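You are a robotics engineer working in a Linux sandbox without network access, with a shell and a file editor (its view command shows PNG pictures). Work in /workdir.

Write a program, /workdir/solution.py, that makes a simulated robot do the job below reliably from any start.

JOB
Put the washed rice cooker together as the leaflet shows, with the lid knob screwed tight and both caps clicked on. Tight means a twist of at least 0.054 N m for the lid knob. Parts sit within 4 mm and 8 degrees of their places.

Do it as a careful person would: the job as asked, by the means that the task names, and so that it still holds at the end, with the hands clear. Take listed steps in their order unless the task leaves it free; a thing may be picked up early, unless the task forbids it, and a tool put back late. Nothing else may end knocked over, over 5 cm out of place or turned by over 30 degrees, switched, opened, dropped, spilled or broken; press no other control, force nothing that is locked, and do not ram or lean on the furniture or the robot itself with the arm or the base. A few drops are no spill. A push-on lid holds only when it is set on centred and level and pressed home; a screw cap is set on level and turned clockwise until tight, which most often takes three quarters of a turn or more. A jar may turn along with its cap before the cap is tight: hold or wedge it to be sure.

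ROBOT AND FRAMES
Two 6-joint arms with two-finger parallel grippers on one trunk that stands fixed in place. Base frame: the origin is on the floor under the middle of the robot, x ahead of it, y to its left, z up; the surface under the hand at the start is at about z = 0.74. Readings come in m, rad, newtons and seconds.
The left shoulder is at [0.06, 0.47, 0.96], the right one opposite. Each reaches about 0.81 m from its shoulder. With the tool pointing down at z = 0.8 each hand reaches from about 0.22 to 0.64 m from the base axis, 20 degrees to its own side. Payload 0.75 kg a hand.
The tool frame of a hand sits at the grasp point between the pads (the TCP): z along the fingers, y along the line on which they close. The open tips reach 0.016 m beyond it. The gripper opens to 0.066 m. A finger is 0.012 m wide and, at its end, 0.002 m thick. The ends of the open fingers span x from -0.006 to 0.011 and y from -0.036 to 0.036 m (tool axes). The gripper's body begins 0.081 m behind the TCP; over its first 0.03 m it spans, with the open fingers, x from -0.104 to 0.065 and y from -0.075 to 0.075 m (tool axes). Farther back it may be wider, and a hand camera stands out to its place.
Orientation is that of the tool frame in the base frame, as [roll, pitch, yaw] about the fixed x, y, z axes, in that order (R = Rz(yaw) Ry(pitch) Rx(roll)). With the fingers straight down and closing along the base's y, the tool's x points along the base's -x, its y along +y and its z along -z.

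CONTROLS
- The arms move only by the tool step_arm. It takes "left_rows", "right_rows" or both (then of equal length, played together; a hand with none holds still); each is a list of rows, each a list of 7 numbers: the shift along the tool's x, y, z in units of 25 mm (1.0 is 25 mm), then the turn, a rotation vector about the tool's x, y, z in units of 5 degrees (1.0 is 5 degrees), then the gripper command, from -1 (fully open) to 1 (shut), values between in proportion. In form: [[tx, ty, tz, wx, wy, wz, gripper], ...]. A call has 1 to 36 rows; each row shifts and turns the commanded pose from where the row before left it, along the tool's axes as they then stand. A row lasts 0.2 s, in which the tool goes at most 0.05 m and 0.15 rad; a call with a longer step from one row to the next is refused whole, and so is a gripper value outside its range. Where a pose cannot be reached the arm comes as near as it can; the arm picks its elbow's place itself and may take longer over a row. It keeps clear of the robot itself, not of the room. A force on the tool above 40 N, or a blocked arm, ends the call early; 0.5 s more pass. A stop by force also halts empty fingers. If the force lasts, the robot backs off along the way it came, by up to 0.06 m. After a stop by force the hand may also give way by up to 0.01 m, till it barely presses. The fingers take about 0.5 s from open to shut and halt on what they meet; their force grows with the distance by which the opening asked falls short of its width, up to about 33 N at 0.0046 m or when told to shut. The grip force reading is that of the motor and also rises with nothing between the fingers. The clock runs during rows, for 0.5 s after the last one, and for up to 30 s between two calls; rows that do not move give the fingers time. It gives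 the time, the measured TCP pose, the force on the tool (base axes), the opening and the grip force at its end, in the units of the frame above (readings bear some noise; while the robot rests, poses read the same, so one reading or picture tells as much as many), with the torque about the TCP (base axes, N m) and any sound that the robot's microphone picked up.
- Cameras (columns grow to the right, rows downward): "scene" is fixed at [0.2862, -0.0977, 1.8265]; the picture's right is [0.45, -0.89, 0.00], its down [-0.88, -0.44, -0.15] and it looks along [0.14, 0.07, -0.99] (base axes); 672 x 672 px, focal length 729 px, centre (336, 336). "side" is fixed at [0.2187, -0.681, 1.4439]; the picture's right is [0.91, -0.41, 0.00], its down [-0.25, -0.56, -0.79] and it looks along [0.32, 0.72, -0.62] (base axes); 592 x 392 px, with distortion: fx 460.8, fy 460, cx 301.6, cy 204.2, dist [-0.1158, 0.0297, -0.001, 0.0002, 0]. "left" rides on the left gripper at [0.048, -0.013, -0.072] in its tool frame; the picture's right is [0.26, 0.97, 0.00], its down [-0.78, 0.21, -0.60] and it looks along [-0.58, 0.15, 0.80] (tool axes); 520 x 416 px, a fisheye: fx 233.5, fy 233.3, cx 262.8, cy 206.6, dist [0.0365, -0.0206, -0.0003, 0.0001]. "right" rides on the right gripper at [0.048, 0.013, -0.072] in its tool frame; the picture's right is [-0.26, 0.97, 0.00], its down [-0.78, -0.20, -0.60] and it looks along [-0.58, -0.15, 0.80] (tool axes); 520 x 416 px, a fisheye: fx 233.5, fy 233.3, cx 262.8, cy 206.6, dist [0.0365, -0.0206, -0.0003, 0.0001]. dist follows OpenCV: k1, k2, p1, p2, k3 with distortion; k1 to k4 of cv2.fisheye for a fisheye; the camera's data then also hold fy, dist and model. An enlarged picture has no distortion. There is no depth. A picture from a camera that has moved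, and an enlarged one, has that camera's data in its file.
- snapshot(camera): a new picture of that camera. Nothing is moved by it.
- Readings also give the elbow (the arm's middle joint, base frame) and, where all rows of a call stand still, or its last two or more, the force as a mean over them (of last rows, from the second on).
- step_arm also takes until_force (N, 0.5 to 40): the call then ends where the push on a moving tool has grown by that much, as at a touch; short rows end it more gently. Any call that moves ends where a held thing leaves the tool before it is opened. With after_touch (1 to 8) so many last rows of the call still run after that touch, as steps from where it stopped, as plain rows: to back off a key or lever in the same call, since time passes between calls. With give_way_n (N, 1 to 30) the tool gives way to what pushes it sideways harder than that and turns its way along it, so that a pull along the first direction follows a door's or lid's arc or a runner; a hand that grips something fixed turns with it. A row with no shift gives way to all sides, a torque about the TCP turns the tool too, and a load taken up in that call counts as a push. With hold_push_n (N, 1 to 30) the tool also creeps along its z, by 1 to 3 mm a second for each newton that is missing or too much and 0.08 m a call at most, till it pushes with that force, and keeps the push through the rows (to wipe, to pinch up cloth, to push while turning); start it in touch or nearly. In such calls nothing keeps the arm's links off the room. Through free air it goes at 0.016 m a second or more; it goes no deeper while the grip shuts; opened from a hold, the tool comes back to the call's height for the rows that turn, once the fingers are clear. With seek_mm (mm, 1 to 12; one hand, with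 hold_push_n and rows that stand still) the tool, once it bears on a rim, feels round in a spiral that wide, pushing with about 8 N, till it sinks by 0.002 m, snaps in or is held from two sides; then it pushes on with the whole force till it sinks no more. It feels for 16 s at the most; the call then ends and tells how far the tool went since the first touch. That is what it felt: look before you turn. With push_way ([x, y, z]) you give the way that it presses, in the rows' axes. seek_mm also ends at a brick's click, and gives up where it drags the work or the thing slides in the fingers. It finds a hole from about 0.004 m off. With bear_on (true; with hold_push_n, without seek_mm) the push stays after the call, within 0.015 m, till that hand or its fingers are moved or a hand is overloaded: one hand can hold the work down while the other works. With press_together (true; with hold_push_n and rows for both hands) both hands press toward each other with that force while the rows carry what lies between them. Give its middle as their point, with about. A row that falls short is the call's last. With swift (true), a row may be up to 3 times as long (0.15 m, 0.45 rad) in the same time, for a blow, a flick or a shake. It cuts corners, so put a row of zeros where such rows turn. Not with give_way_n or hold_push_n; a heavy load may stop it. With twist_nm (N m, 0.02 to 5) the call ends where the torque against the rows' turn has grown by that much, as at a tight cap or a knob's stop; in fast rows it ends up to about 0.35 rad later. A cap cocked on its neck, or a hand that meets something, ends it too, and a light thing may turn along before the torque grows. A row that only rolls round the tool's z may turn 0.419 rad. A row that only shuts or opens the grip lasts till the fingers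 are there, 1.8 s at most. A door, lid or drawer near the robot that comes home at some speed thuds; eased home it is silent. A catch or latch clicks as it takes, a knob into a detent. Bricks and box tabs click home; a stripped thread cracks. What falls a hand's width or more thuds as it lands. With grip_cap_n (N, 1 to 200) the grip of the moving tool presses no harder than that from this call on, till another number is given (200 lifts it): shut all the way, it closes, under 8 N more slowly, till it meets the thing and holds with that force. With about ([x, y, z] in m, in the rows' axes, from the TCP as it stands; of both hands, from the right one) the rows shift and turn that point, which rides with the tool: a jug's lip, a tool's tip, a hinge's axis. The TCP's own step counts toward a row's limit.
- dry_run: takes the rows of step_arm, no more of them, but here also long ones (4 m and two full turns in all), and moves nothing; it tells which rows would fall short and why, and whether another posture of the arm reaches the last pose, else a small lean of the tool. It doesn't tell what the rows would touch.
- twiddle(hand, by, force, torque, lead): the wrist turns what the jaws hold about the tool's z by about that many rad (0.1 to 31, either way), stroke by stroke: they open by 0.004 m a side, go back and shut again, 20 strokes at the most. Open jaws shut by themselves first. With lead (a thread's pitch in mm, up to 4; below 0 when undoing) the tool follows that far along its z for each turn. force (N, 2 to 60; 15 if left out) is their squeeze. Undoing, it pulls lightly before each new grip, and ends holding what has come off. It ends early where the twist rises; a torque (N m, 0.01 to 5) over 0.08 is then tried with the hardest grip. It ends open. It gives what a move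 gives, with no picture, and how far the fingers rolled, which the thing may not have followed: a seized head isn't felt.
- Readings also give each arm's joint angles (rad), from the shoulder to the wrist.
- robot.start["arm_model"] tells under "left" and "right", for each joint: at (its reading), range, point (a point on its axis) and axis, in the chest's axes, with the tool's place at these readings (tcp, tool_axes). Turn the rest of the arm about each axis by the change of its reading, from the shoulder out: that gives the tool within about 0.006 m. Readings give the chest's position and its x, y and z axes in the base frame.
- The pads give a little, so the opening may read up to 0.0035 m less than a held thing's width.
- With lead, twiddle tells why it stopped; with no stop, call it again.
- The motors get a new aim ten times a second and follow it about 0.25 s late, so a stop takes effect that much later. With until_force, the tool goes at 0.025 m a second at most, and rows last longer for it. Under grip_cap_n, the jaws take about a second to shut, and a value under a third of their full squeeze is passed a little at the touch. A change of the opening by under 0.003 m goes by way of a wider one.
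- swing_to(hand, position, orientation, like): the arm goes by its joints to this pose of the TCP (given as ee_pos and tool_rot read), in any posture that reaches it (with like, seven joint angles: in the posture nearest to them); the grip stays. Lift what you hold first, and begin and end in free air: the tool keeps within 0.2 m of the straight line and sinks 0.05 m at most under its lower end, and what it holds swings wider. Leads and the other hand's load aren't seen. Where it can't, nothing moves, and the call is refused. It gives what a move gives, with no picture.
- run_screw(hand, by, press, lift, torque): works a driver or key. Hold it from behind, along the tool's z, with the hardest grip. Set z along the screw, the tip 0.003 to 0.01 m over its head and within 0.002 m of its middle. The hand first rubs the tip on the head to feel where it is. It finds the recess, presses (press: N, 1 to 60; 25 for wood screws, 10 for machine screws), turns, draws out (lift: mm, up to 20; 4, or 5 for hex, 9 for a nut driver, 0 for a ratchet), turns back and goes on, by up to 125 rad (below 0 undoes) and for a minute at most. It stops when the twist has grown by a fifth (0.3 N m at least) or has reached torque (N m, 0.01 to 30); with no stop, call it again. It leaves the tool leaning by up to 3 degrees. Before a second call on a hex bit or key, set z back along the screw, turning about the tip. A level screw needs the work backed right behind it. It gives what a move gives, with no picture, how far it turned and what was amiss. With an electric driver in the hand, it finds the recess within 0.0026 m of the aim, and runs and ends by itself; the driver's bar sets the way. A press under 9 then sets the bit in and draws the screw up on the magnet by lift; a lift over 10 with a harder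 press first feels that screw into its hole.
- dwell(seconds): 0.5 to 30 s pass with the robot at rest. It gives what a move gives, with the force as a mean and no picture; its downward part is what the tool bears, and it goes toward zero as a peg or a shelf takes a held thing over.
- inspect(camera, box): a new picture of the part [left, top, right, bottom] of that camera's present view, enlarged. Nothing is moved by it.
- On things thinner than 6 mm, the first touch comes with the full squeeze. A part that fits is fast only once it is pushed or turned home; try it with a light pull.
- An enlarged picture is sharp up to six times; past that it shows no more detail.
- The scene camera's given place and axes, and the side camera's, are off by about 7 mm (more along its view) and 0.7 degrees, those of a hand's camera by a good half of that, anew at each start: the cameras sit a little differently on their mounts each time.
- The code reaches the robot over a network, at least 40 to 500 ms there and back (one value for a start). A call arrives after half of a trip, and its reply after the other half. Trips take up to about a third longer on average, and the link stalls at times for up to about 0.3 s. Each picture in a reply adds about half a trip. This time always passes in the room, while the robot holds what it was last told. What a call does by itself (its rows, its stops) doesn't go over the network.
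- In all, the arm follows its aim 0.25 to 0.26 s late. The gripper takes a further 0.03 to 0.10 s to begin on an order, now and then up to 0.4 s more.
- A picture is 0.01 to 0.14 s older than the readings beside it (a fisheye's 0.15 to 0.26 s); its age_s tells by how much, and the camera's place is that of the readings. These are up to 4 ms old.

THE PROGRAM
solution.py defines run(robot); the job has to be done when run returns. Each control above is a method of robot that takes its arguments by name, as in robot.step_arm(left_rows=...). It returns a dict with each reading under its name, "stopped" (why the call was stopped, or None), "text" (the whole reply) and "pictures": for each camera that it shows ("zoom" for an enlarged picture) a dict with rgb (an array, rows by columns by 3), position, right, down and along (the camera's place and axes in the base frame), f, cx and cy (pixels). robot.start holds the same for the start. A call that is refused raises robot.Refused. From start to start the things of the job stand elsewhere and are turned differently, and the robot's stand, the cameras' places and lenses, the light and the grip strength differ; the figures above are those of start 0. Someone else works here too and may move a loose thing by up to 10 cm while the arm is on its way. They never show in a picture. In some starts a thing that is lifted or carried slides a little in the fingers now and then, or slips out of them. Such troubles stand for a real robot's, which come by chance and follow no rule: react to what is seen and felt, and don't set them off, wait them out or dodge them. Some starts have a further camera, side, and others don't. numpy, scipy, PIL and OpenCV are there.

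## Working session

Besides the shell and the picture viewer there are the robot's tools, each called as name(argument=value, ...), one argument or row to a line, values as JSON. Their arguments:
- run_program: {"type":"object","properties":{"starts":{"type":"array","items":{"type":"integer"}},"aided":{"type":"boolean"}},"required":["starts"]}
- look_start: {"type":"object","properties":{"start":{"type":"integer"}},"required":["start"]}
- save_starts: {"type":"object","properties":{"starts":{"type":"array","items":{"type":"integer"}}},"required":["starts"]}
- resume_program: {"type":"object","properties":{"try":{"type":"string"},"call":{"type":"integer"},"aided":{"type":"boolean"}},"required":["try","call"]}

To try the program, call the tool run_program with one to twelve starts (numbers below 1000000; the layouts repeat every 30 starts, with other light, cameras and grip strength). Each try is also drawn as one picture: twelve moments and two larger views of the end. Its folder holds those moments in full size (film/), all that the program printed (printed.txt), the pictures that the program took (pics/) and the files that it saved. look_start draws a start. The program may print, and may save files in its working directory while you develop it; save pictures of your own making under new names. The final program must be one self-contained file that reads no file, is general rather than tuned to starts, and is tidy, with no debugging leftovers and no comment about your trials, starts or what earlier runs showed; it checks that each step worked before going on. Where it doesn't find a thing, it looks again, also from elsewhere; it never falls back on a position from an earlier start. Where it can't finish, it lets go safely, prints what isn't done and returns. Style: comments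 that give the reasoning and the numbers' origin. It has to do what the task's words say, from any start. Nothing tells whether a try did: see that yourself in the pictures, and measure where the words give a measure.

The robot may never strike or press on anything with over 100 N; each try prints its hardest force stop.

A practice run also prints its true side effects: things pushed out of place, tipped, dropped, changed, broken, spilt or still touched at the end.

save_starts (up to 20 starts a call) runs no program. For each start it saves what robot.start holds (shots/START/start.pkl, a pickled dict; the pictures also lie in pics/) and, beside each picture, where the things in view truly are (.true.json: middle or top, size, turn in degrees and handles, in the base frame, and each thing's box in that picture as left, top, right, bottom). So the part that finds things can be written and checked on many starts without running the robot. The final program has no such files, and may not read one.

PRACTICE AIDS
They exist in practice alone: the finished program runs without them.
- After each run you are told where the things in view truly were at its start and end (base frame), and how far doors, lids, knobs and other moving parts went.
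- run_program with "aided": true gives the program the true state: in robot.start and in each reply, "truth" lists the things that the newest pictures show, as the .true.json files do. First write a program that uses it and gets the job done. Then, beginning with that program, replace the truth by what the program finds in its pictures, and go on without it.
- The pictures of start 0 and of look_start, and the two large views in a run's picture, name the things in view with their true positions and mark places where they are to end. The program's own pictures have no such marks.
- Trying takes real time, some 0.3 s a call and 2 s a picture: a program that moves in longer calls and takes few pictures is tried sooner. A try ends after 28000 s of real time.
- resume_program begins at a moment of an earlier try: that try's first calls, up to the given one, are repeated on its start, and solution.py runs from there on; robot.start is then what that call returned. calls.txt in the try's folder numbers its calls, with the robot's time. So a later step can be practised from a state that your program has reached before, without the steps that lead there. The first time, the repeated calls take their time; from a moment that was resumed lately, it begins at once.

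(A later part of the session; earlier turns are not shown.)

View /workdir/v/a.png

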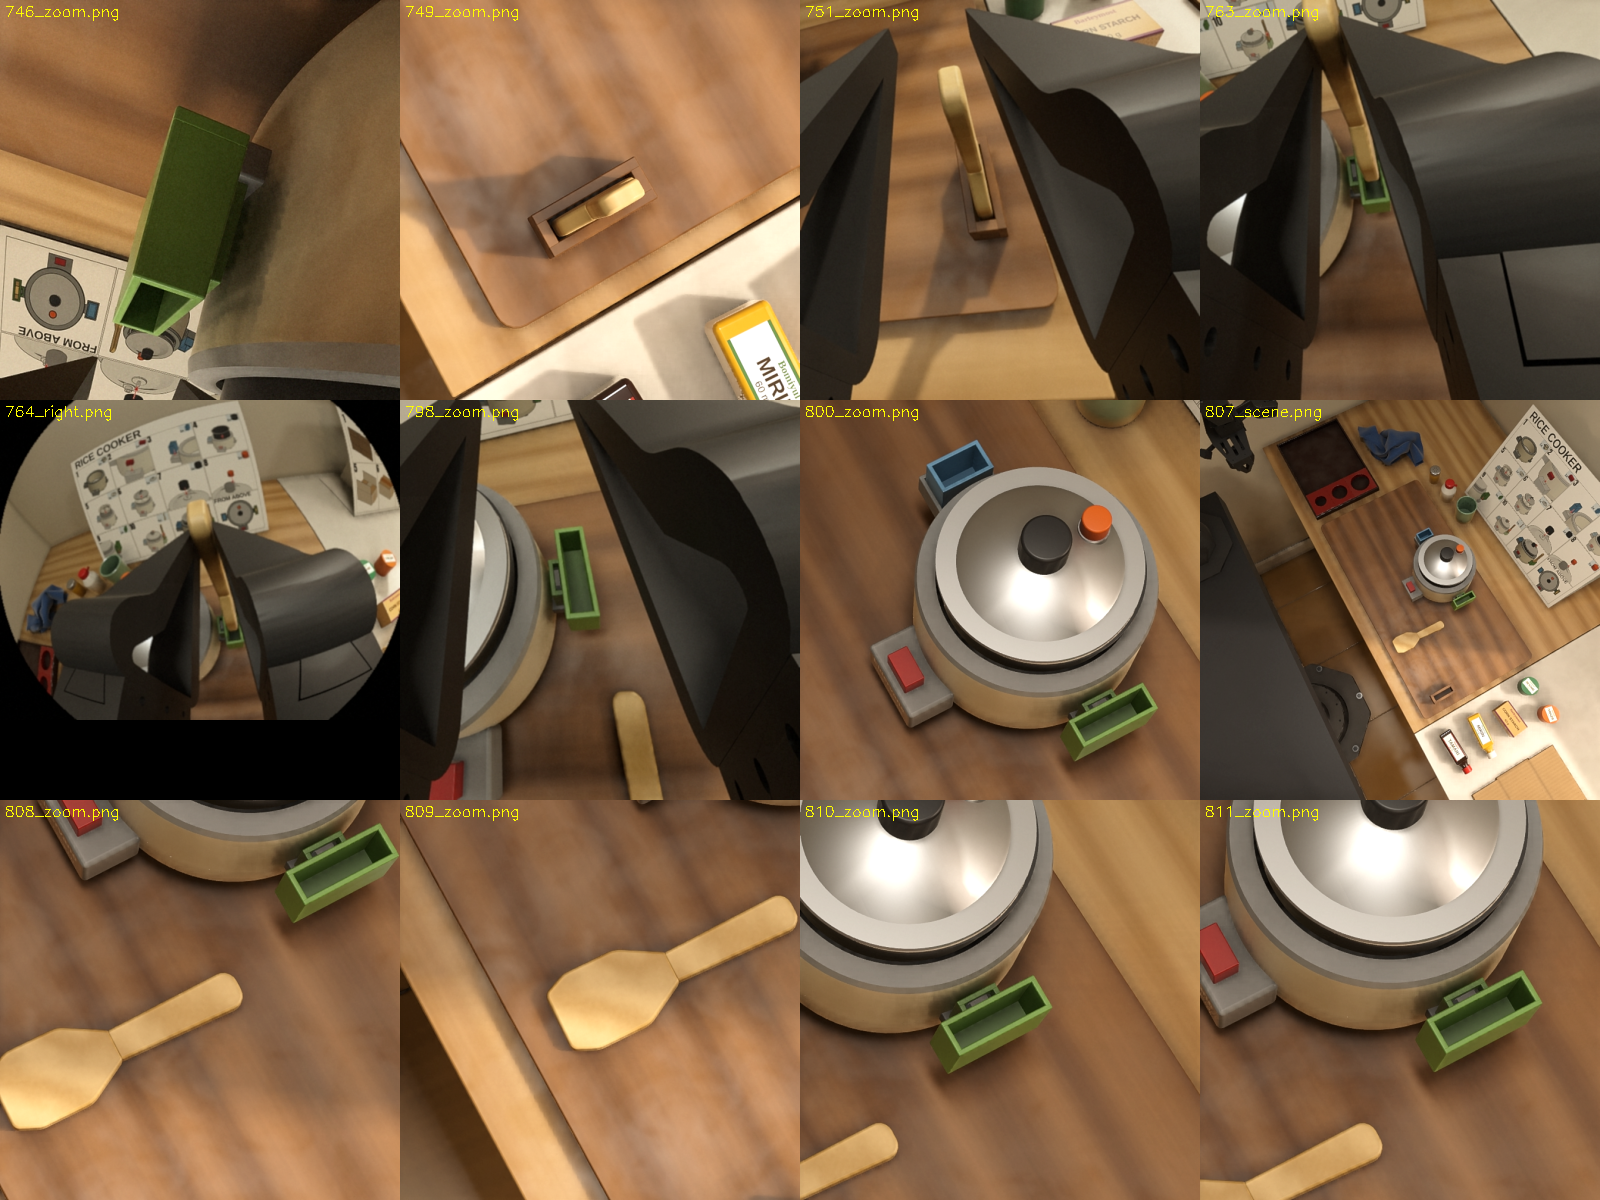

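```bash
cd /workdir; ls; wc -l src/*; cat src/70_plan.py src/74_find.py
```

```text
__pycache__
bak
dev
exp
pics
runs
shots
solution.py
src
start0
t1.py
t10.py
t2.py
t3.py
t4.py
t5.py
t6.py
t7.py
t8.py
t9.py
v
   100 src/10_math.py
   165 src/20_shape.py
   225 src/30_view.py
   349 src/40_arm.py
    76 src/50_things.py
    71 src/55_room.py
   161 src/60_cell.py
   207 src/70_plan.py
   153 src/74_find.py
   251 src/75_survey.py
   301 src/80_hands.py
   208 src/90_job.py
  2267 total


# ---------------------------------------------------------------- parts and the ways to take them

class Part(Thing):
    """A loose part: where it belongs, how far it slides in there, and the ways to take it.

    `order` is its symmetry about z (24 for a round part). A hold is (point, closing axis, width, cost) in the
    part's axes and mm; the hand may come to it from any side around the closing axis. `rests` are the quarter
    turns that lay it on its other sides, and `proud` is how far above its place it is let go.
    """

    def __init__(self, name, shape, base, home, depth, order, holds, rests=(), proud=0.0):
        super().__init__(name, shape)
        self.base, self.home, self.order = base, shift(np.array(home) * MM), order
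        self.depth, self.proud = (depth - proud) * MM, proud * MM
        self.lies_flat = False  # on the board or the table, which fixes its height and tilt
        self.rests = [np.eye(3)] + [turn(axis * 90 * DEG) for axis in rests]
        self.likes = frame(turns(Z, np.arange(order) * 2 * np.pi / order))  # the turns under which it looks the same
        grasps, widths, costs = [], [], []
        for point, axis, width, cost in holds:
            for way, angle in itertools.product((1, -1), np.arange(-180, 180, 7.5) * DEG):
                along = turns(axis, angle) @ unit(axis * axis[2] - Z)
                axes = np.column_stack([np.cross(way * axis, along), way * axis, along])
                grasp = frame(axes, np.array(point) * MM - axes @ PAD)
                free = [clearance(grasp[None], hand_balls(opening), [self.at(np.eye(4))])[0]
                        for opening in (width * MM, min(width * MM + 0.012, OPEN))]
                margin = (1.5 if 0 < width < 4 else 0.5) * MM  # held by its wall, a box has a finger inside it
                if free[0] > -1.6 * MM and free[1] > margin and (rests or abs(angle) < 92 * DEG):
                    grasps.append(grasp), widths.append(width * MM), costs.append(cost)
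        self.grasps = self.likes @ np.array(grasps)[:, None]  # row i holds grasp i at each of those turns
        self.widths, self.costs = np.array(widths), np.array(costs, float)

    def resting(self, rotation, place):
        """The pose in which it lies, so turned, with its middle over that place."""
        centre = rotation @ self.middle
        return frame(rotation, place - [centre[0], centre[1], (self.shape.skin @ rotation[2]).min()])

    def offset(self, pose, goal):
        """The step (see nudged) from a goal to the pose, or to the nearest one that looks the same."""
        step = min((gap(goal, like) for like in pose @ self.likes), key=lambda s: norm(s[3:]))
        return step * [1, 1, 1, 1, 1, self.order <= 2]

    def shun(self, row):
        """Makes a grasp that has failed, and those much like it, dearer."""
        unlike = norm((self.grasps[:, 0] - self.grasps[row, 0])[:, :3].reshape(-1, 12))
        self.costs += 2 * np.exp(-(unlike / 0.3) ** 2)


def around(count):
    return turns(Z, np.arange(count) * np.pi / count) @ Y


def make_parts():
    """In the leaflet's order. The pot is held across its wall and flange, and the lid by its stud."""
    return [
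        Part('switch cap', switch_cap_shape(), 'cooker', (-96.4, 0, 42.2), 10, 2,
             [((0, 0, 10.5), Y, 26, 0), ((0, 0, 10.5), X, 15, 0), ((-3, 0, 9.5), Y, 26, 1), ((3, 0, 9.5), Y, 26, 1),
              ((0, -7, 10.5), X, 15, 1), ((0, 7, 10.5), X, 15, 1)], (X, Y, 2 * X), proud=2),
        Part('drip cup', cup_shape(), 'cooker', (0, 100.9, 50), 16, 2,
             [((0, 0, 29), X, 40, 0), ((0, 0, 29), Y, 24, 0), ((-11, 0, 30), Y, 24, 0.5), ((11, 0, 30), Y, 24, 0.5),
              ((0, 10.5, 32), Y, 3, 2), ((-8, 10.5, 32), Y, 3, 2.5), ((8, 10.5, 32), Y, 3, 2.5)], (X, Y, 2 * X)),
        Part('inner pot', pot_shape(), 'cooker', (0, 0, 45), 60, 24, [((0, 61.3, 70), turn(-12 * DEG * X) @ Y, 7, 0)]),
        Part('steam basket', basket_shape(), 'inner pot', (0, 0, 99.3), 24, 24, [((0, 0, 28), Y, 16.2, 0)]),
        Part('lid', lid_shape(), 'steam basket', (0, 0, 120.3), 6, 1,
             [((0, 0, 35.6), axis, 5, 0) for axis in around(12)]),
        Part('lid knob', knob_shape(), 'lid', (0, 0, 147.3), 11, 24, [((0, 0, 14), Y, 32, 0)], (Y, 2 * Y), proud=3),
        Part('vent cap', vent_cap_shape(), 'lid', (37.5, 0, 143.3), 9, 24,
             [((0, 0, 11.5), Y, 19, 0)], (Y, 2 * Y), proud=2),
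        Part('paddle holder', holder_shape(), 'cooker', (0, -100.3, 50), 29, 1,
             [((0, -1, 32), X, 56, 0.5), ((0, 0, 37), Y, 20, 0.5), ((-19, 0, 33), Y, 20, 0.5),
              ((19, 0, 33), Y, 20, 0.5), ((0, -8.5, 36), Y, 3, 2), ((-15, -8.5, 36), Y, 3, 2.5),
              ((15, -8.5, 36), Y, 3, 2.5)], (X, -X, Y, -Y, 2 * X)),
        # The holder droops outward. A paddle that stands near its outer wall leans least.
        Part('paddle', paddle_shape(), 'paddle holder', (0, -101.3, 54), 39, 2,
             [((0, 0, 92), Y, 9, 0), ((0, 0, 92), X, 18, 0.5), ((0, 0, 125), Y, 9, 1.5), ((0, 0, 125), X, 20, 2),
              ((0, -4, 92), X, 18, 2), ((0, 4, 92), X, 18, 2)], (X,)),
    ]


# ---------------------------------------------------------------- planning

# How much wider than a part the fingers open: to take it, where there is room and at the least, and to let it go.
WIDE_GAP, TIGHT_GAP, DROP_GAP = 0.016, 0.007, 0.004
VENT_LIMIT = 4.5  # a dearer move than this is too cramped for the tight fit of the vent cap
MOVE_COST = 6.0  # of laying a part down on the way, against the costs of awkward grasps (about 1 each)


def way_out(tool):
    """The steepest way, per metre of height, on which the fingers pass what lies between them."""
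    way = Z - tool[..., 2, 1:2] * tool[..., :3, 1]
    return way / np.maximum(way[..., 2:], 0.4)


def backed(tool, height):
    return shift(way_out(tool) * height) @ tool


class Choices:
    """What each grasp of a part at one pose costs one arm; infinite where it is out of reach or would hit something."""

    def __init__(self, arm, part, pose, taking, rise):
        self.arm, self.part, self.pose, self.taking, self.rise = arm, part, pose, taking, rise
        self.tools = pose @ part.grasps
        self.cost = np.full(self.tools.shape[:2], np.inf)
        lean = np.pi - tilt(self.tools)
        able = (lean < 95 * DEG) & (abs(self.tools[..., 2, 1]) < 0.8)
        joints = arm.solve(self.tools[able])
        room = np.minimum(arm.room(joints), arm.room(arm.solve(shift(Z * rise) @ self.tools[able])))
        cost = ((lean[able] / (45 * DEG)) ** 2 + (np.maximum(0.4 - room, 0) / 0.25) ** 2 +
                (joints[:, 3] / 1.8) ** 2 + (joints[:, 5] / 2.6) ** 4)
        # Beside the board lie packets and dishes up to 30 mm high, which the hand's body had better keep over.
        palm = carry(self.tools[able], PALM[:, :3])
        lowest = np.where(abs(palm[..., 1]) + PALM[:, 3] > 0.34, palm[..., 2] - PALM[:, 3], 1).min(-1)
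        cost += (np.maximum(0.045 - lowest, 0) / 0.012) ** 2
        self.cost[able] = np.where(room > 0, cost, np.inf)
        self.cost += part.costs[:, None] / 2
        self.checked = np.isinf(self.cost)

    def check(self, row, things):
        """Adds what tight room costs for one row of grasps."""
        todo = ~self.checked[row]
        opening = min(self.part.widths[row] + (TIGHT_GAP if self.taking else DROP_GAP), OPEN)
        poses = np.concatenate([backed(self.tools[row, todo], height) for height in (0, 0.012, self.rise)])
        free = clearance(poses, hand_balls(opening), things, 0.01).reshape(3, -1).min(0)
        self.cost[row, todo] += np.where(free > 0.8 * MM, (np.maximum(6 * MM - free, 0) / (4 * MM)) ** 2, np.inf)
        self.checked[row] = True


class Move:
    """One arm takes a part with one grasp and sets it down."""

    def __init__(self, take, put, row):
        self.arm, self.width, self.row = take.arm, take.part.widths[row], row
        self.cost = take.cost[row].min() + put.cost[row].min()
        self.grasp = take.part.grasps[row, take.cost[row].argmin()]
        self.pick, self.drop = take.tools[row, take.cost[row].argmin()], put.tools[row, put.cost[row].argmin()]
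        self.goal = self.drop @ inverse(self.grasp)


def station(arms, part, pose, rise):
    return [[Choices(arm, part, pose, taking, rise) for taking in (True, False)] for arm in arms]


def cheapest(stations, things, most=3):
    """The cheapest chain of moves from the first station to the last, by way of any others.

    A station is a list of (taking, putting) choices, one pair for each arm. Room is checked only for the
    grasps that the cheapest chain would use, until that chain has none left unchecked.
    """
    costs = np.array([[[c.cost.min(1) for c in pair] for pair in pairs] for pairs in stations])
    while True:
        take, put = (costs[:, :, k].reshape(len(stations), -1) for k in (0, 1))
        reached, steps, best = np.r_[0, np.full(len(stations) - 1, np.inf)], [], (np.inf, 0)
        for count in range(1, most + 1):
            held = reached[:, None] + take
            laid = held.min(0) + put
            steps.append((held.argmin(0), laid.argmin(1)))
            reached = laid.min(1) + MOVE_COST
            best = min(best, (reached[-1], count))
            reached[-1] = np.inf
        if np.isinf(best[0]):
            return []
        chain, end = [], len(stations) - 1
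        for sources, grasps in steps[best[1] - 1::-1]:
            chain.insert(0, (sources[grasps[end]], end, *divmod(grasps[end], costs.shape[-1])))
            end = chain[0][0]
        fresh = [(stop, arm, k, row) for *ends, arm, row in chain for k, stop in enumerate(ends)
                 if not stations[stop][arm][k].checked[row].all()]
        if not fresh:
            return [Move(stations[a][arm][0], stations[b][arm][1], row) for a, b, arm, row in chain]
        for stop, arm, k, row in fresh:
            stations[stop][arm][k].check(row, things)
            costs[stop, arm, k, row] = stations[stop][arm][k].cost[row].min()


def free_spots(part, things, count=5):
    """Places on the board, well apart, with the most room around them and near the middle between the arms."""
    grid = np.array([(x, y, 0) for x in np.arange(-0.21, 0.08, 0.005) for y in np.arange(-0.29, 0.29, 0.01)])
    reach = norm(part.shape.skin[:, :2] - part.middle[:2]).max()
    standing = [t for t in things if t.name not in ('board', 'table')]
    column = np.array([(0, 0, z, 0) for z in (0.004, 0.02, 0.04)])
    free = clearance(shift(grid), column, standing, 0.15) - reach
    on_board = np.minimum(grid[:, 0] + 0.23, 0.1 - grid[:, 0]).clip(None, 0.31 - abs(grid[:, 1])) > 0.018 + 0.25 * reach
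    worth = np.minimum(free, 0.05) - 0.12 * norm(grid[:, :2] - [-0.17, 0])
    worth[~on_board | (free < 7 * MM)] = -np.inf
    spots = []
    while len(spots) < count and np.isfinite(worth.max()):
        spots.append(grid[worth.argmax()])
        worth[norm(grid - spots[-1]) < 0.07] = -np.inf
    return spots


def plan(arms, part, things, goal):
    """The moves that bring a part to its goal, directly or by laying it on the board to turn it or hand it over."""
    first, last = station(arms, part, part.pose, 0.04), station(arms, part, goal, part.depth + 0.01)
    moves = cheapest([first, last], things, most=1)
    if moves and moves[0].cost < MOVE_COST + 2:
        return moves
    yaws = turns(Z, np.arange(24 // part.order) * 15 * DEG)
    rests = part.rests if tilt(part.pose) > 60 * DEG else part.rests[:1]
    stops = [station(arms, part, part.resting(yaw @ rest, spot), 0.03) for spot in free_spots(part, things)
             for rest in rests if rest[2, 2] > -0.9
             for yaw in (yaws if rest[2, 2] > 0.9 else turns(Z, np.arange(12) * 30 * DEG))]
    if part.name == 'lid':  # it sits on the basket at any turn
        stops += [station(arms, part, goal @ frame(yaw), part.depth + 0.01) for yaw in yaws[1:]]
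    return cheapest([first] + stops + [last], things)


# ---------------------------------------------------------------- finding a part in a picture

# The parts' colours (see View.coloured). The wood is at about 0.2 red, 0.15 to 0.3 yellow and -0.3 bright.
# Glare makes a colour brighter and paler, but keeps its hue.
COLOURS = {
    'switch cap': lambda red, yellow, bright: red - 1.5 * yellow > 0.22,
    'drip cup': lambda red, yellow, bright: (np.maximum(red, yellow) < -0.02) & (red + yellow < -0.065) & (
        bright < 0.15),
    'inner pot': lambda red, yellow, bright: (np.hypot(red - 0.01, yellow) < 0.1) & (bright < -0.4),
    'steam basket': lambda red, yellow, bright: (np.hypot(red - 0.01, yellow) < 0.09) & (bright > -0.4),
    'lid': lambda red, yellow, bright: np.hypot(red - 0.01, yellow) < 0.09,
    'lid knob': lambda red, yellow, bright: (np.hypot(red - 0.01, yellow) < 0.1) * np.where(bright < -0.2, 1, 0.6),
    'vent cap': lambda red, yellow, bright: (red > 0.36) & (yellow > 0.24) & (bright > -1.2) | (
        (red > 0.24) & (abs(yellow - 0.8 * red) < 0.06) & (bright > -0.2)),
    'paddle holder': lambda red, yellow, bright: (red < -0.05) & (yellow > 0.1),
    'paddle': lambda red, yellow, bright: (red > 0.05) & (yellow - red > 0.12) & (bright > -1.3),
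}
BOARD = np.array([[-230, -310], [100, 310]]) * MM


def sizes(shifts, angles):
    return np.r_[np.array(shifts) * MM, np.array(angles) * DEG]


def raised(pose, height):
    return shift(Z * height) @ pose


def upright(pose, height):
    """The pose without its tilt, with the point at that height on its axis kept in place."""
    return frame(turns(Z, heading(pose[:3, 0])), carry(pose, Z * height) - Z * height)


def off_board(points):
    """How far beyond each of the board's four edges the points are."""
    return np.concatenate([BOARD[0] - points[..., :2], points[..., :2] - BOARD[1]], -1)


def white_of(view, cooker):
    pixels = view.pixels(carry(cooker.pose, turns(Z, np.arange(36) * 10 * DEG) @ X * 0.073 + Z * 0.105))
    pixels = pixels[view.shows(pixels)]
    return np.median(sample(view.tone, pixels) @ HUES, 0) if len(pixels) > 8 else np.array([0.04, 0.05, 5.1])


def spots(view, part, white, others, count=7):
    """The likeliest places for a part: patches of its colour and size, rather on the board and not on other things."""
    cell = 2 * MM
    grid = np.dstack(np.meshgrid(np.arange(-0.38, 0.26, cell), np.arange(-0.48, 0.48, cell), 0.6 * part.high[2]))
    pixels = view.pixels(grid)
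    extent = (part.high - part.low)[:2]
    offsets = np.stack(np.meshgrid(*[np.arange(-60, 61) * cell] * 2), -1)
    # Seen from the side, a part's patch is drawn out by its height.
    slant = (view.eye[:2] - BOARD.mean(0)) / view.eye[2]
    along = np.clip(offsets @ unit(slant), *np.array([-0.45, 0.45]) * part.high[2] * norm(slant) * (norm(slant) > 0.7))
    away = norm(offsets - along[..., None] * unit(slant))
    disc, ring = away < np.sqrt(extent.prod()) / 2, abs(away - extent.max() / 2 - 0.009) < 0.006
    taken = np.max([view.cover(thing, thing.pose) for thing in others], 0)
    shown = sample(view.coloured(COLOURS[part.name], white) * (1 - 0.6 * taken), pixels) * view.shows(pixels)
    if part.name == 'paddle':  # it stands out only against the board; the table has its colour
        shown *= off_board(grid + (grid - view.eye) * grid[..., 2:] / (view.eye - grid)[..., 2:]).max(-1) < -0.005
    worth = cv2.filter2D(shown, -1, disc / disc.sum() - 0.6 * ring / ring.sum())
    worth *= np.exp(-np.maximum(off_board(grid).max(-1) - 0.02, 0) / 0.08)
    found = []
    while len(found) < count and worth.max() > 0.04:
        found.append(grid[np.unravel_index(worth.argmax(), worth.shape)])
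        worth[norm(grid - found[-1]) < min(part.radius, 0.04) + 0.008] = 0
    return found


def laid(part, rotation, eye, spot, level, leaning):
    """The pose in which a part, so turned and with its middle on the line of sight to a spot, touches what carries it.

    That is the board or the table, whichever is under its middle, or both if it leans; or else a given `level`.
    """
    points, middle = (np.vstack([part.shape.skin, part.shape.edges[:, :3]]) - part.middle) @ rotation.T, spot
    for _ in range(2):
        floor = level or np.where(off_board(points * leaning + middle).max(1) < 0, 0, -0.01)
        middle = eye + (spot - eye) * ((floor - points[:, 2]).max() - eye[2]) / (spot - eye)[2]
    return frame(rotation, middle - rotation @ part.middle)


def lying(part, eye, spot, level):
    """Guesses (pose, doubts) at how a part lies at a spot: on any of its sides, or leaning over the board's edge."""
    beyond = off_board(spot)
    outward = np.array([-X, -Y, X, Y])[beyond.argmax()]
    leans, guesses = [0], []
    if -0.004 - 0.1 * part.radius < beyond.max() < part.radius and not level:
        leans += [6, 12] if part.radius > 0.06 else [12, 19, 26, 33, 41, 50]
    for rest, lean in itertools.product(part.rests, leans):
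        count = 1 if part.name == 'lid' else 24 // part.order if abs(rest[2, 2]) > 0.9 else 24
        for rotation in turn(np.cross(Z, outward) * lean * DEG) @ turns(Z, np.arange(count) * 15 * DEG) @ rest:
            pose = laid(part, rotation, eye, spot, level, lean > 0)
            slack = [15, 15] if level else [0.7, 5] if lean else [0.3, 0.3]
            pivot = frame(turns(Z, heading(outward)), carry(pose, part.middle))
            guesses.append((pose, doubts(pose, pivot, sizes([4, 4, 0.05 * slack[1]], slack + [8]))))
    return guesses


def rolled(part, pose, angle):
    return pose @ shift(part.middle) @ spin(Y * angle) @ shift(-part.middle)


def either_way(view, part, pose):
    """The cup and the holder have much the same outline upside down. The rim of their mouth tells which way it is."""
    facing = unit(view.eye - carry(pose, part.middle)) @ pose[:3, 2]
    if part.name not in ('drip cup', 'paddle holder') or abs(facing) < 0.22:
        return pose
    toward, away = [pose, rolled(part, pose, np.pi)][::1 if facing > 0 else -1]
    spread = doubts(toward, shift(carry(pose, part.middle)), sizes([1, 1, 1], [2, 2, 2]))
    place = refine([view], part.shape, toward, spread, (9, 6, 4, 3)).pose
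    _, world, pixels, normals = view.edges(part.shape, place)
    local = carry(inverse(place), world)
    rim = (local[:, 2] > part.high[2] - 0.5 * MM) & (abs(local[:, :2]) < -part.low[:2] - 2 * MM).all(1)
    if rim.sum() < 20:
        return pose
    strength = view.match(pixels[rim], normals[rim], 2.5)[1].mean()
    note('mouth', part.name, 'facing %.2f' % facing, rim.sum(), round(strength, 2))
    return toward if strength > 0.55 else away if strength < 0.35 else pose  # a rim gives over 0.7, a floor 0.2


def match(view, part, guesses, white, radius):
    """The best of some guesses at a part's pose. Its score also tells how well it covers the patch of its colour."""
    fineness = 5 if len(guesses) > 30 else 16
    starts = [(worth, len(view.edges(part.shape, pose, 6)[0]), pose, spread) for guess, spread in guesses
              for worth, pose in slides(view, part.shape, guess, radius, 1, level=True, steps=fineness)]
    tried = {id(s): s for key in (lambda s: s[0], lambda s: (s[0] - 0.1) * s[1], lambda s: s[0] * (tilt(s[2]) < 0.05))
             for s in sorted(starts, key=key)[-8:]}
    colour, best = view.coloured(COLOURS[part.name], white), (0, Fit(None, 0.0, None, 0))
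    steps = np.clip(np.hypot(*map(norm, view.slopes(1.5))) - EDGE_STEP, 0, 0.3)
    for _, _, pose, spread in tried.values():
        fit = refine([view], part.shape, pose, spread, (16, 12, 8, 6, 4, 3))
        cover = view.cover(part, fit.pose)
        rim = cv2.dilate(cover, np.ones((15, 15))) - cover
        stands_out = (colour * cover).sum() / (cover.sum() + 1) - (colour * rim).sum() / (rim.sum() + 1)
        fit.score += 0.45 * min(stands_out - 0.7 * (part.name != 'paddle'), 0)  # the paddle is much like the wood
        # The right pose also leaves no edge on the part unexplained. Most parts stand upright, and few lean.
        drawn = np.zeros_like(cover)
        drawn[tuple(view.edges(part.shape, fit.pose)[2].round().astype(int).T[::-1])] = 1
        own = steps * (cover + rim * colour)
        explained = (own * cv2.dilate(drawn, np.ones((9, 9)))).sum() / (own.sum() + 1e-6)
        likely = 1.05 ** (tilt(fit.pose) < 1) * 1.1 ** (abs(pose[2, :3]).max() > 0.999)
        best = max(best, (fit.score * explained ** 2 * likely, fit), key=lambda b: b[0])
    return best[1]


def darkness(view, part, pose):
    """How much darker than the face on either side of it a cap's or the knob's hole is, if the part lies like this."""
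    across, beside = np.array([-1, 0, 1]) * MM, part.high[0] * (0.8 if part.name == 'vent cap' else 0.6)
    lines = np.array([[(x, y, 0) for y in 1.5 * across] for x in (-beside, beside, *across)])
    tones = sample(view.tone, view.pixels(carry(pose, lines)))[..., 0].mean(1)
    return tones[:2].min() - tones[2:].min()
```

```bash
cd /workdir; cat src/75_survey.py
```

```text
# ---------------------------------------------------------------- finding the parts

class Survey(Cell):
    """Knows where the parts are."""

    def __init__(self, robot):
        super().__init__(robot)
        self.parts = make_parts()
        self.things.update({part.name: part for part in self.parts})
        self.in_hand = None  # the arm, the part as it sits in it, and where it was taken from
        self.tried = set()  # the parts that a hand has brought to the cooker

    def home(self, part):
        """Where the part belongs, given where the thing that carries it is."""
        base = self.things[part.base]
        return upright(base.pose @ inverse(base.home) @ part.home, part.depth)

    def seated(self, part):
        if part.pose is None or part.name not in self.tried:
            return False
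        off = part.offset(part.pose, self.home(part))
        if part.name == 'paddle':  # little of it shows from above, but only its holder can keep it upright there
            return norm(off[:3]) < 16 * MM and norm(off[3:5]) < 15 * DEG
        free_to_turn = part.name == 'lid' and self.seated(self.things['lid knob'])
        return (norm(off[:2]) < 6 * MM and -4 * MM < off[2] < part.proud + 3.5 * MM and norm(off[3:5]) < 10 * DEG and
                (abs(off[5]) < 7.5 * DEG or free_to_turn))

    def settle(self, part):
        """A seated part's height is known better than a picture tells it. A round one is turned like its base."""
        home = self.home(part)
        if part.name != 'paddle holder':
            part.pose = upright(part.pose, 0)
        if part.order > 2:
            part.pose[:3, :3] = home[:3, :3]
        part.pose[2, 3] = home[2, 3]

    def screens(self, point, *without):
        return [(t.shape, t.pose) for t in self.obstacles('table', 'board', 'trunk', *without)
                if norm(t.centre - point) < t.radius + 0.15]

    def clear_view(self, point=None, radius=None):
        for arm in self.arms:
            self.park(arm)
        return self.scene_view(point, radius)

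    def look_from(self, point, side):
        """Brings a hand's camera high over the things to see a point from about that side, and gives the arm."""
        best = -np.inf, None, None
        for arm in self.arms:
            course = heading(point - carry(arm.origin, arm.shoulder))
            places = point * [1, 1, 0] + [(0.05 * i, 0.05 * j, 0.25) for i in range(-4, 5) for j in range(-4, 5)]
            poses = np.array([tool_pose(place, course + swing * DEG, lean * DEG) for place in places
                              for swing in range(-90, 181, 90) for lean in (-20, 0, 25)])
            joints, eyes = arm.solve(poses), arm.eye_pose(poses)
            sight = unit(point - eyes[:, :3, 3])
            able = (arm.room(joints) > 0.15) & (dot(sight, eyes[:, :3, 2]) > 0.75)
            for aside in np.array([0 * X, X, -X, Y, -Y]) * 0.04:  # it must show well clear of the fingers
                able &= ~finger_screen(OPEN).hides(arm.eye_pose(np.eye(4))[:3, 3], carry(inverse(poses), point) + aside)
            rays = point - sight[:, None] * np.arange(0.03, 0.2, 0.01)[:, None]
            free = clearance(shift(rays.reshape(-1, 3)), np.zeros((1, 4)), self.obstacles('board', 'table', 'trunk'))
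            blocked = free.reshape(len(rays), -1).min(1) < 0.01
            worth = np.where(able, np.minimum(-sight @ side, 0.5) - 0.05 * norm(joints - arm.joints) - blocked, -np.inf)
            best = max(best, (worth.max(), arm, joints[worth.argmax()]), key=lambda b: b[0])
        _, arm, joints = best
        if arm is None:
            raise Trouble('no hand can look there')
        self.park(self.arms[arm is self.arms[0]])
        arm.opening = OPEN
        self.travel(arm, joints)
        return arm

    def eyes(self):
        """Ways to take pictures: from above, and then from the hands over several places on the board."""
        yield self.clear_view
        for x, y in itertools.product((-0.2, 0.05), (-0.22, 0.22)):
            yield self.look_from(np.array([x, y, 0]), -unit(np.array([x, y, 0]))).close_view

    def level(self, part, eye, spot):
        """The height of any other thing that the line of sight to a spot meets, or 0."""
        points = eye + (spot - eye) * ((np.arange(0.18, 0.002, -MM) - eye[2]) / (spot - eye)[2])[:, None]
        met = clearance(shift(points), np.zeros((1, 4)), self.obstacles(part.name, 'trunk')) < 0
        return points[met.argmax(), 2] * met.any()

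    def search(self, part, eye, known):
        """Looks for a part at the patches of its colour and at the known poses. Gives the best fit and its picture."""
        whole = eye()
        white, best = white_of(whole, self.things['cooker']), (Fit(None, 0.0, None, 0), None)
        places = spots(whole, part, white, self.obstacles(part.name, 'board', 'table', 'trunk'))
        for spot in places[:2] + [carry(pose, part.middle) for pose in known] + places[2:]:
            view = eye(spot, max(0.08 * norm(whole.eye - spot), part.radius + 0.025))
            if view is None:
                continue
            view.screens += self.screens(spot, part.name)
            guesses = lying(part, view.eye, spot, self.level(part, view.eye, spot))
            guesses += [(pose, doubts(pose, shift(carry(pose, part.middle)), sizes([3, 3, 1], [3, 3, 5])))
                        for pose in known]
            fit = match(view, part, guesses, white, 0.25 * part.radius + 0.003)
            twin = self.things.get({'lid': 'steam basket', 'steam basket': 'lid'}.get(part.name))
            if twin and twin.pose is None:  # these two have the same outline
                if match(view, twin, lying(twin, view.eye, spot, 0), white, 0.02).score > fit.score:
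                    continue
            note('search', part.name, spot * 1e3, round(fit.score, 2))
            best = max(best, (fit, view), key=lambda b: b[0].score)
            if fit.score > PLAIN:
                break
        return best

    def search_all(self, part, known):
        """Searches from above and then from the hands, till the part is seen surely. Gives the fit and its picture."""
        best = Fit(None, 0.0, None, 0), None
        for eye in self.eyes():
            best = max(best, self.search(part, eye, known), key=lambda b: b[0].score)
            if best[0].score > (SEEN if part.name == 'paddle' else SURE):  # the paddle shows little against the wood
                break
        return best

    def find(self, part):
        """Finds a part wherever it is."""
        if part.name == 'paddle' and 'stand' not in self.things and self.find_stand():
            return
        known = [self.home(part)] if part.name in self.tried else []
        if part.name == 'paddle' and 'stand' in self.things:
            known.append(raised(self.things['stand'].pose, 2 * MM))
        part.pose = None
        fit, view = self.search_all(part, known)
        if fit.score < SEEN:
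            raise Trouble(f'the {part.name} is nowhere to be seen')
        pose = fit.pose
        mark([view], part.shape, pose)
        if part.name == 'lid':
            pose = find_turn(view, pose, inverse(part.home) @ self.things['vent cap'].home, vent_shape()).pose
        part.pose = either_way(view, part, pose)
        if part.name in ('switch cap', 'lid knob', 'vent cap') and not self.seated(part):
            part.pose = self.find_hole(part, view)
        lowest = carry(part.pose, part.shape.skin)[:, 2].min()
        part.lies_flat = lowest < 1 * MM and abs(part.pose[2, :3]).max() > np.cos(2 * DEG)

    def find_stand(self):
        """The paddle in its stand shows more edges than either does alone. Tells whether they were found."""
        both = Thing('paddle', paddle_shape(stood=True))
        both.rests, both.order = [np.eye(3)], 2
        fit, view = self.search_all(both, [])
        if fit.score > SEEN:
            mark([view], both.shape, fit.pose)
            self.things['stand'] = Thing('stand', stand_shape(), fit.pose)
            self.things['paddle'].pose = raised(fit.pose, 2 * MM)
        return fit.score > SEEN

    def find_hole(self, part, view):
        """The caps and the knob have the same outline on several of their sides. Only their hole tells which it is."""
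        count = 4 if part.name == 'switch cap' else 2
        poses = [rolled(part, part.pose, 2 * np.pi * k / count) for k in range(count)]
        poses.sort(key=lambda pose: unit(view.eye - part.centre) @ pose[:3, 2])  # by how well the hole would show
        poses.sort(key=lambda pose: pose[2, 2] > 0.6)
        for pose in poses[:-1]:
            seen, place = view, pose
            if unit(pose[:3, 3] - view.eye) @ pose[:3, 2] < 0.25:
                seen = self.look_from(pose[:3, 3], -pose[:3, 2]).close_view(part.centre, part.radius + 0.015)
                place = locate([seen], part.shape, [pose], sizes([3, 3, 1], [1, 1, 2]), 0.008).pose
            note('hole', part.name, pose[:3, 2], 'sight %.2f' % (unit(pose[:3, 3] - seen.eye) @ pose[:3, 2]), 'dark %.2f' % darkness(seen, part, place)); mark([seen], part.shape, place)
            if darkness(seen, part, place) > 0.12:  # a hole gives 0.17 (in the shade) to 1, a plain face under 0.08
                return pose
        return poses[-1]

    def still_there(self, part):
        """Looks from above whether a part is where it was."""
        view = self.clear_view(part.centre, max(0.083, part.radius + 0.025))
        if view is None:
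            return False
        view.screens = self.screens(part.centre)
        spread = doubts(part.pose, shift(part.centre), sizes([2, 2, 0.1], [0.2, 0.2, 1]))
        fit = locate([view], part.shape, [part.pose], spread, 0.003, level=True)
        note('check', part.name, round(fit.score, 2), gap(part.pose, fit.pose) * 1e3); mark([view], part.shape, fit.pose)
        if fit.score > SEEN:
            part.pose = fit.pose
        return fit.score > SEEN

    def check(self, part):
        if part.pose is None or not self.still_there(part):
            self.find(part)

    def strayed(self, part):
        """Tells whether a fitted part has left its place and is clearly seen at another."""
        pose = part.pose
        if not self.still_there(part):
            fit, _ = self.search(part, self.clear_view, [pose])
            if fit.score > SURE and norm(carry(fit.pose, part.middle) - part.centre) > 0.015:
                return True
        part.pose = pose
        return False

    def check_cooker(self):
        """The cooker is light and may have been shifted, with all that sits on it."""
        cooker = self.things['cooker']
        riders = [part for part in self.parts if self.seated(part)]
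        spread, fits = sizes([5, 5, 0.01], [0.01, 0.01, 5]), []
        for radius, yaws in ((0.01, [0]), (0.12, range(-180, 180, 10))):
            view = self.clear_view(cooker.centre, 0.13 + radius)
            view.screens = [(part.shape, part.pose) for part in riders if radius < 0.1]
            guesses = [cooker.pose @ spin(Z * yaw * DEG) for yaw in yaws]
            fits.append(locate([view], cooker.shape, guesses, spread, radius, 3 + len(yaws) // 3, level=True))
            note('cooker', round(fits[-1].score, 2), gap(np.eye(4), fits[-1].pose) * 1e3)
            fit = max(fits, key=lambda f: f.score)
            if fit.score > 0.33:
                break
        if fit.score < SEEN:
            raise Trouble('the cooker is not to be seen')
        for part in riders:
            part.pose = fit.pose @ inverse(cooker.pose) @ part.pose
        cooker.pose = fit.pose

    def sight_lid(self):
        """Finds the lid on the cooker from above: its middle by the knob, and its turn by the vent or its cap."""
        lid, knob, cap = (self.things[name] for name in ('lid', 'lid knob', 'vent cap'))
        capped, vent = self.seated(cap), inverse(lid.home) @ cap.home

        def sight(view):
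            fit = locate([view], knob.shape, [knob.pose], sizes([4, 4, 0.01], [0.01] * 3), 0.012, level=True)
            if fit.score < SEEN:
                raise Trouble('the knob is not on the lid')
            centred = shift((fit.pose - lid.pose)[:3, 3] * [1, 1, 0]) @ lid.pose
            mark([view], knob.shape, fit.pose)
            return find_turn(view, centred, vent, cap.shape if capped else vent_shape())

        found = sight(self.clear_view(knob.centre, 0.08))
        knob.pose[:2, 3] = lid.pose[:2, 3] = found.pose[:2, 3]
        note('lid', round(found.score, 2), heading(found.pose[:3, 0]) / DEG)
        # Seen from the side, the vent is lost in the lid's glare and comes out some degrees off.
        if found.score < SURE or unit(self.scene_lens.eye - knob.centre)[2] < 0.75:
            close = sight(self.look_from(knob.centre, 0.52 * Z).close_view(knob.centre, 0.06))
            note('lid close', round(close.score, 2), heading(close.pose[:3, 0]) / DEG)
            found = close if close.score > SEEN else found
            knob.pose[:2, 3] = lid.pose[:2, 3] = found.pose[:2, 3]
        if found.score < SEEN:
            raise Trouble('the vent is not to be seen')
        lid.pose[:3, :3] = found.pose[:3, :3]
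        if capped:
            cap.pose = lid.pose @ vent


def find_turn(view, pose, place, shape):
    """The turn about its own axis at which a round thing shows a small shape that sits at a place on it."""
    poses = pose @ frame(turns(Z, np.arange(0, 360, 3) * DEG))
    worth = [view.strength(*view.edges(shape, p @ place)[2:], 1.5).sum() for p in poses]
    pose = poses[np.argmax(worth)]
    spread = doubts(pose @ place, pose, sizes([0.5, 0.5, 0.1], [0.1, 0.1, 5]))
    fit = refine([view], shape, pose @ place, spread, (8, 5, 3, 3))
    fit.pose = pose @ spin(Z * heading(carry(inverse(pose), fit.pose[:3, 3])))
    return fit
```

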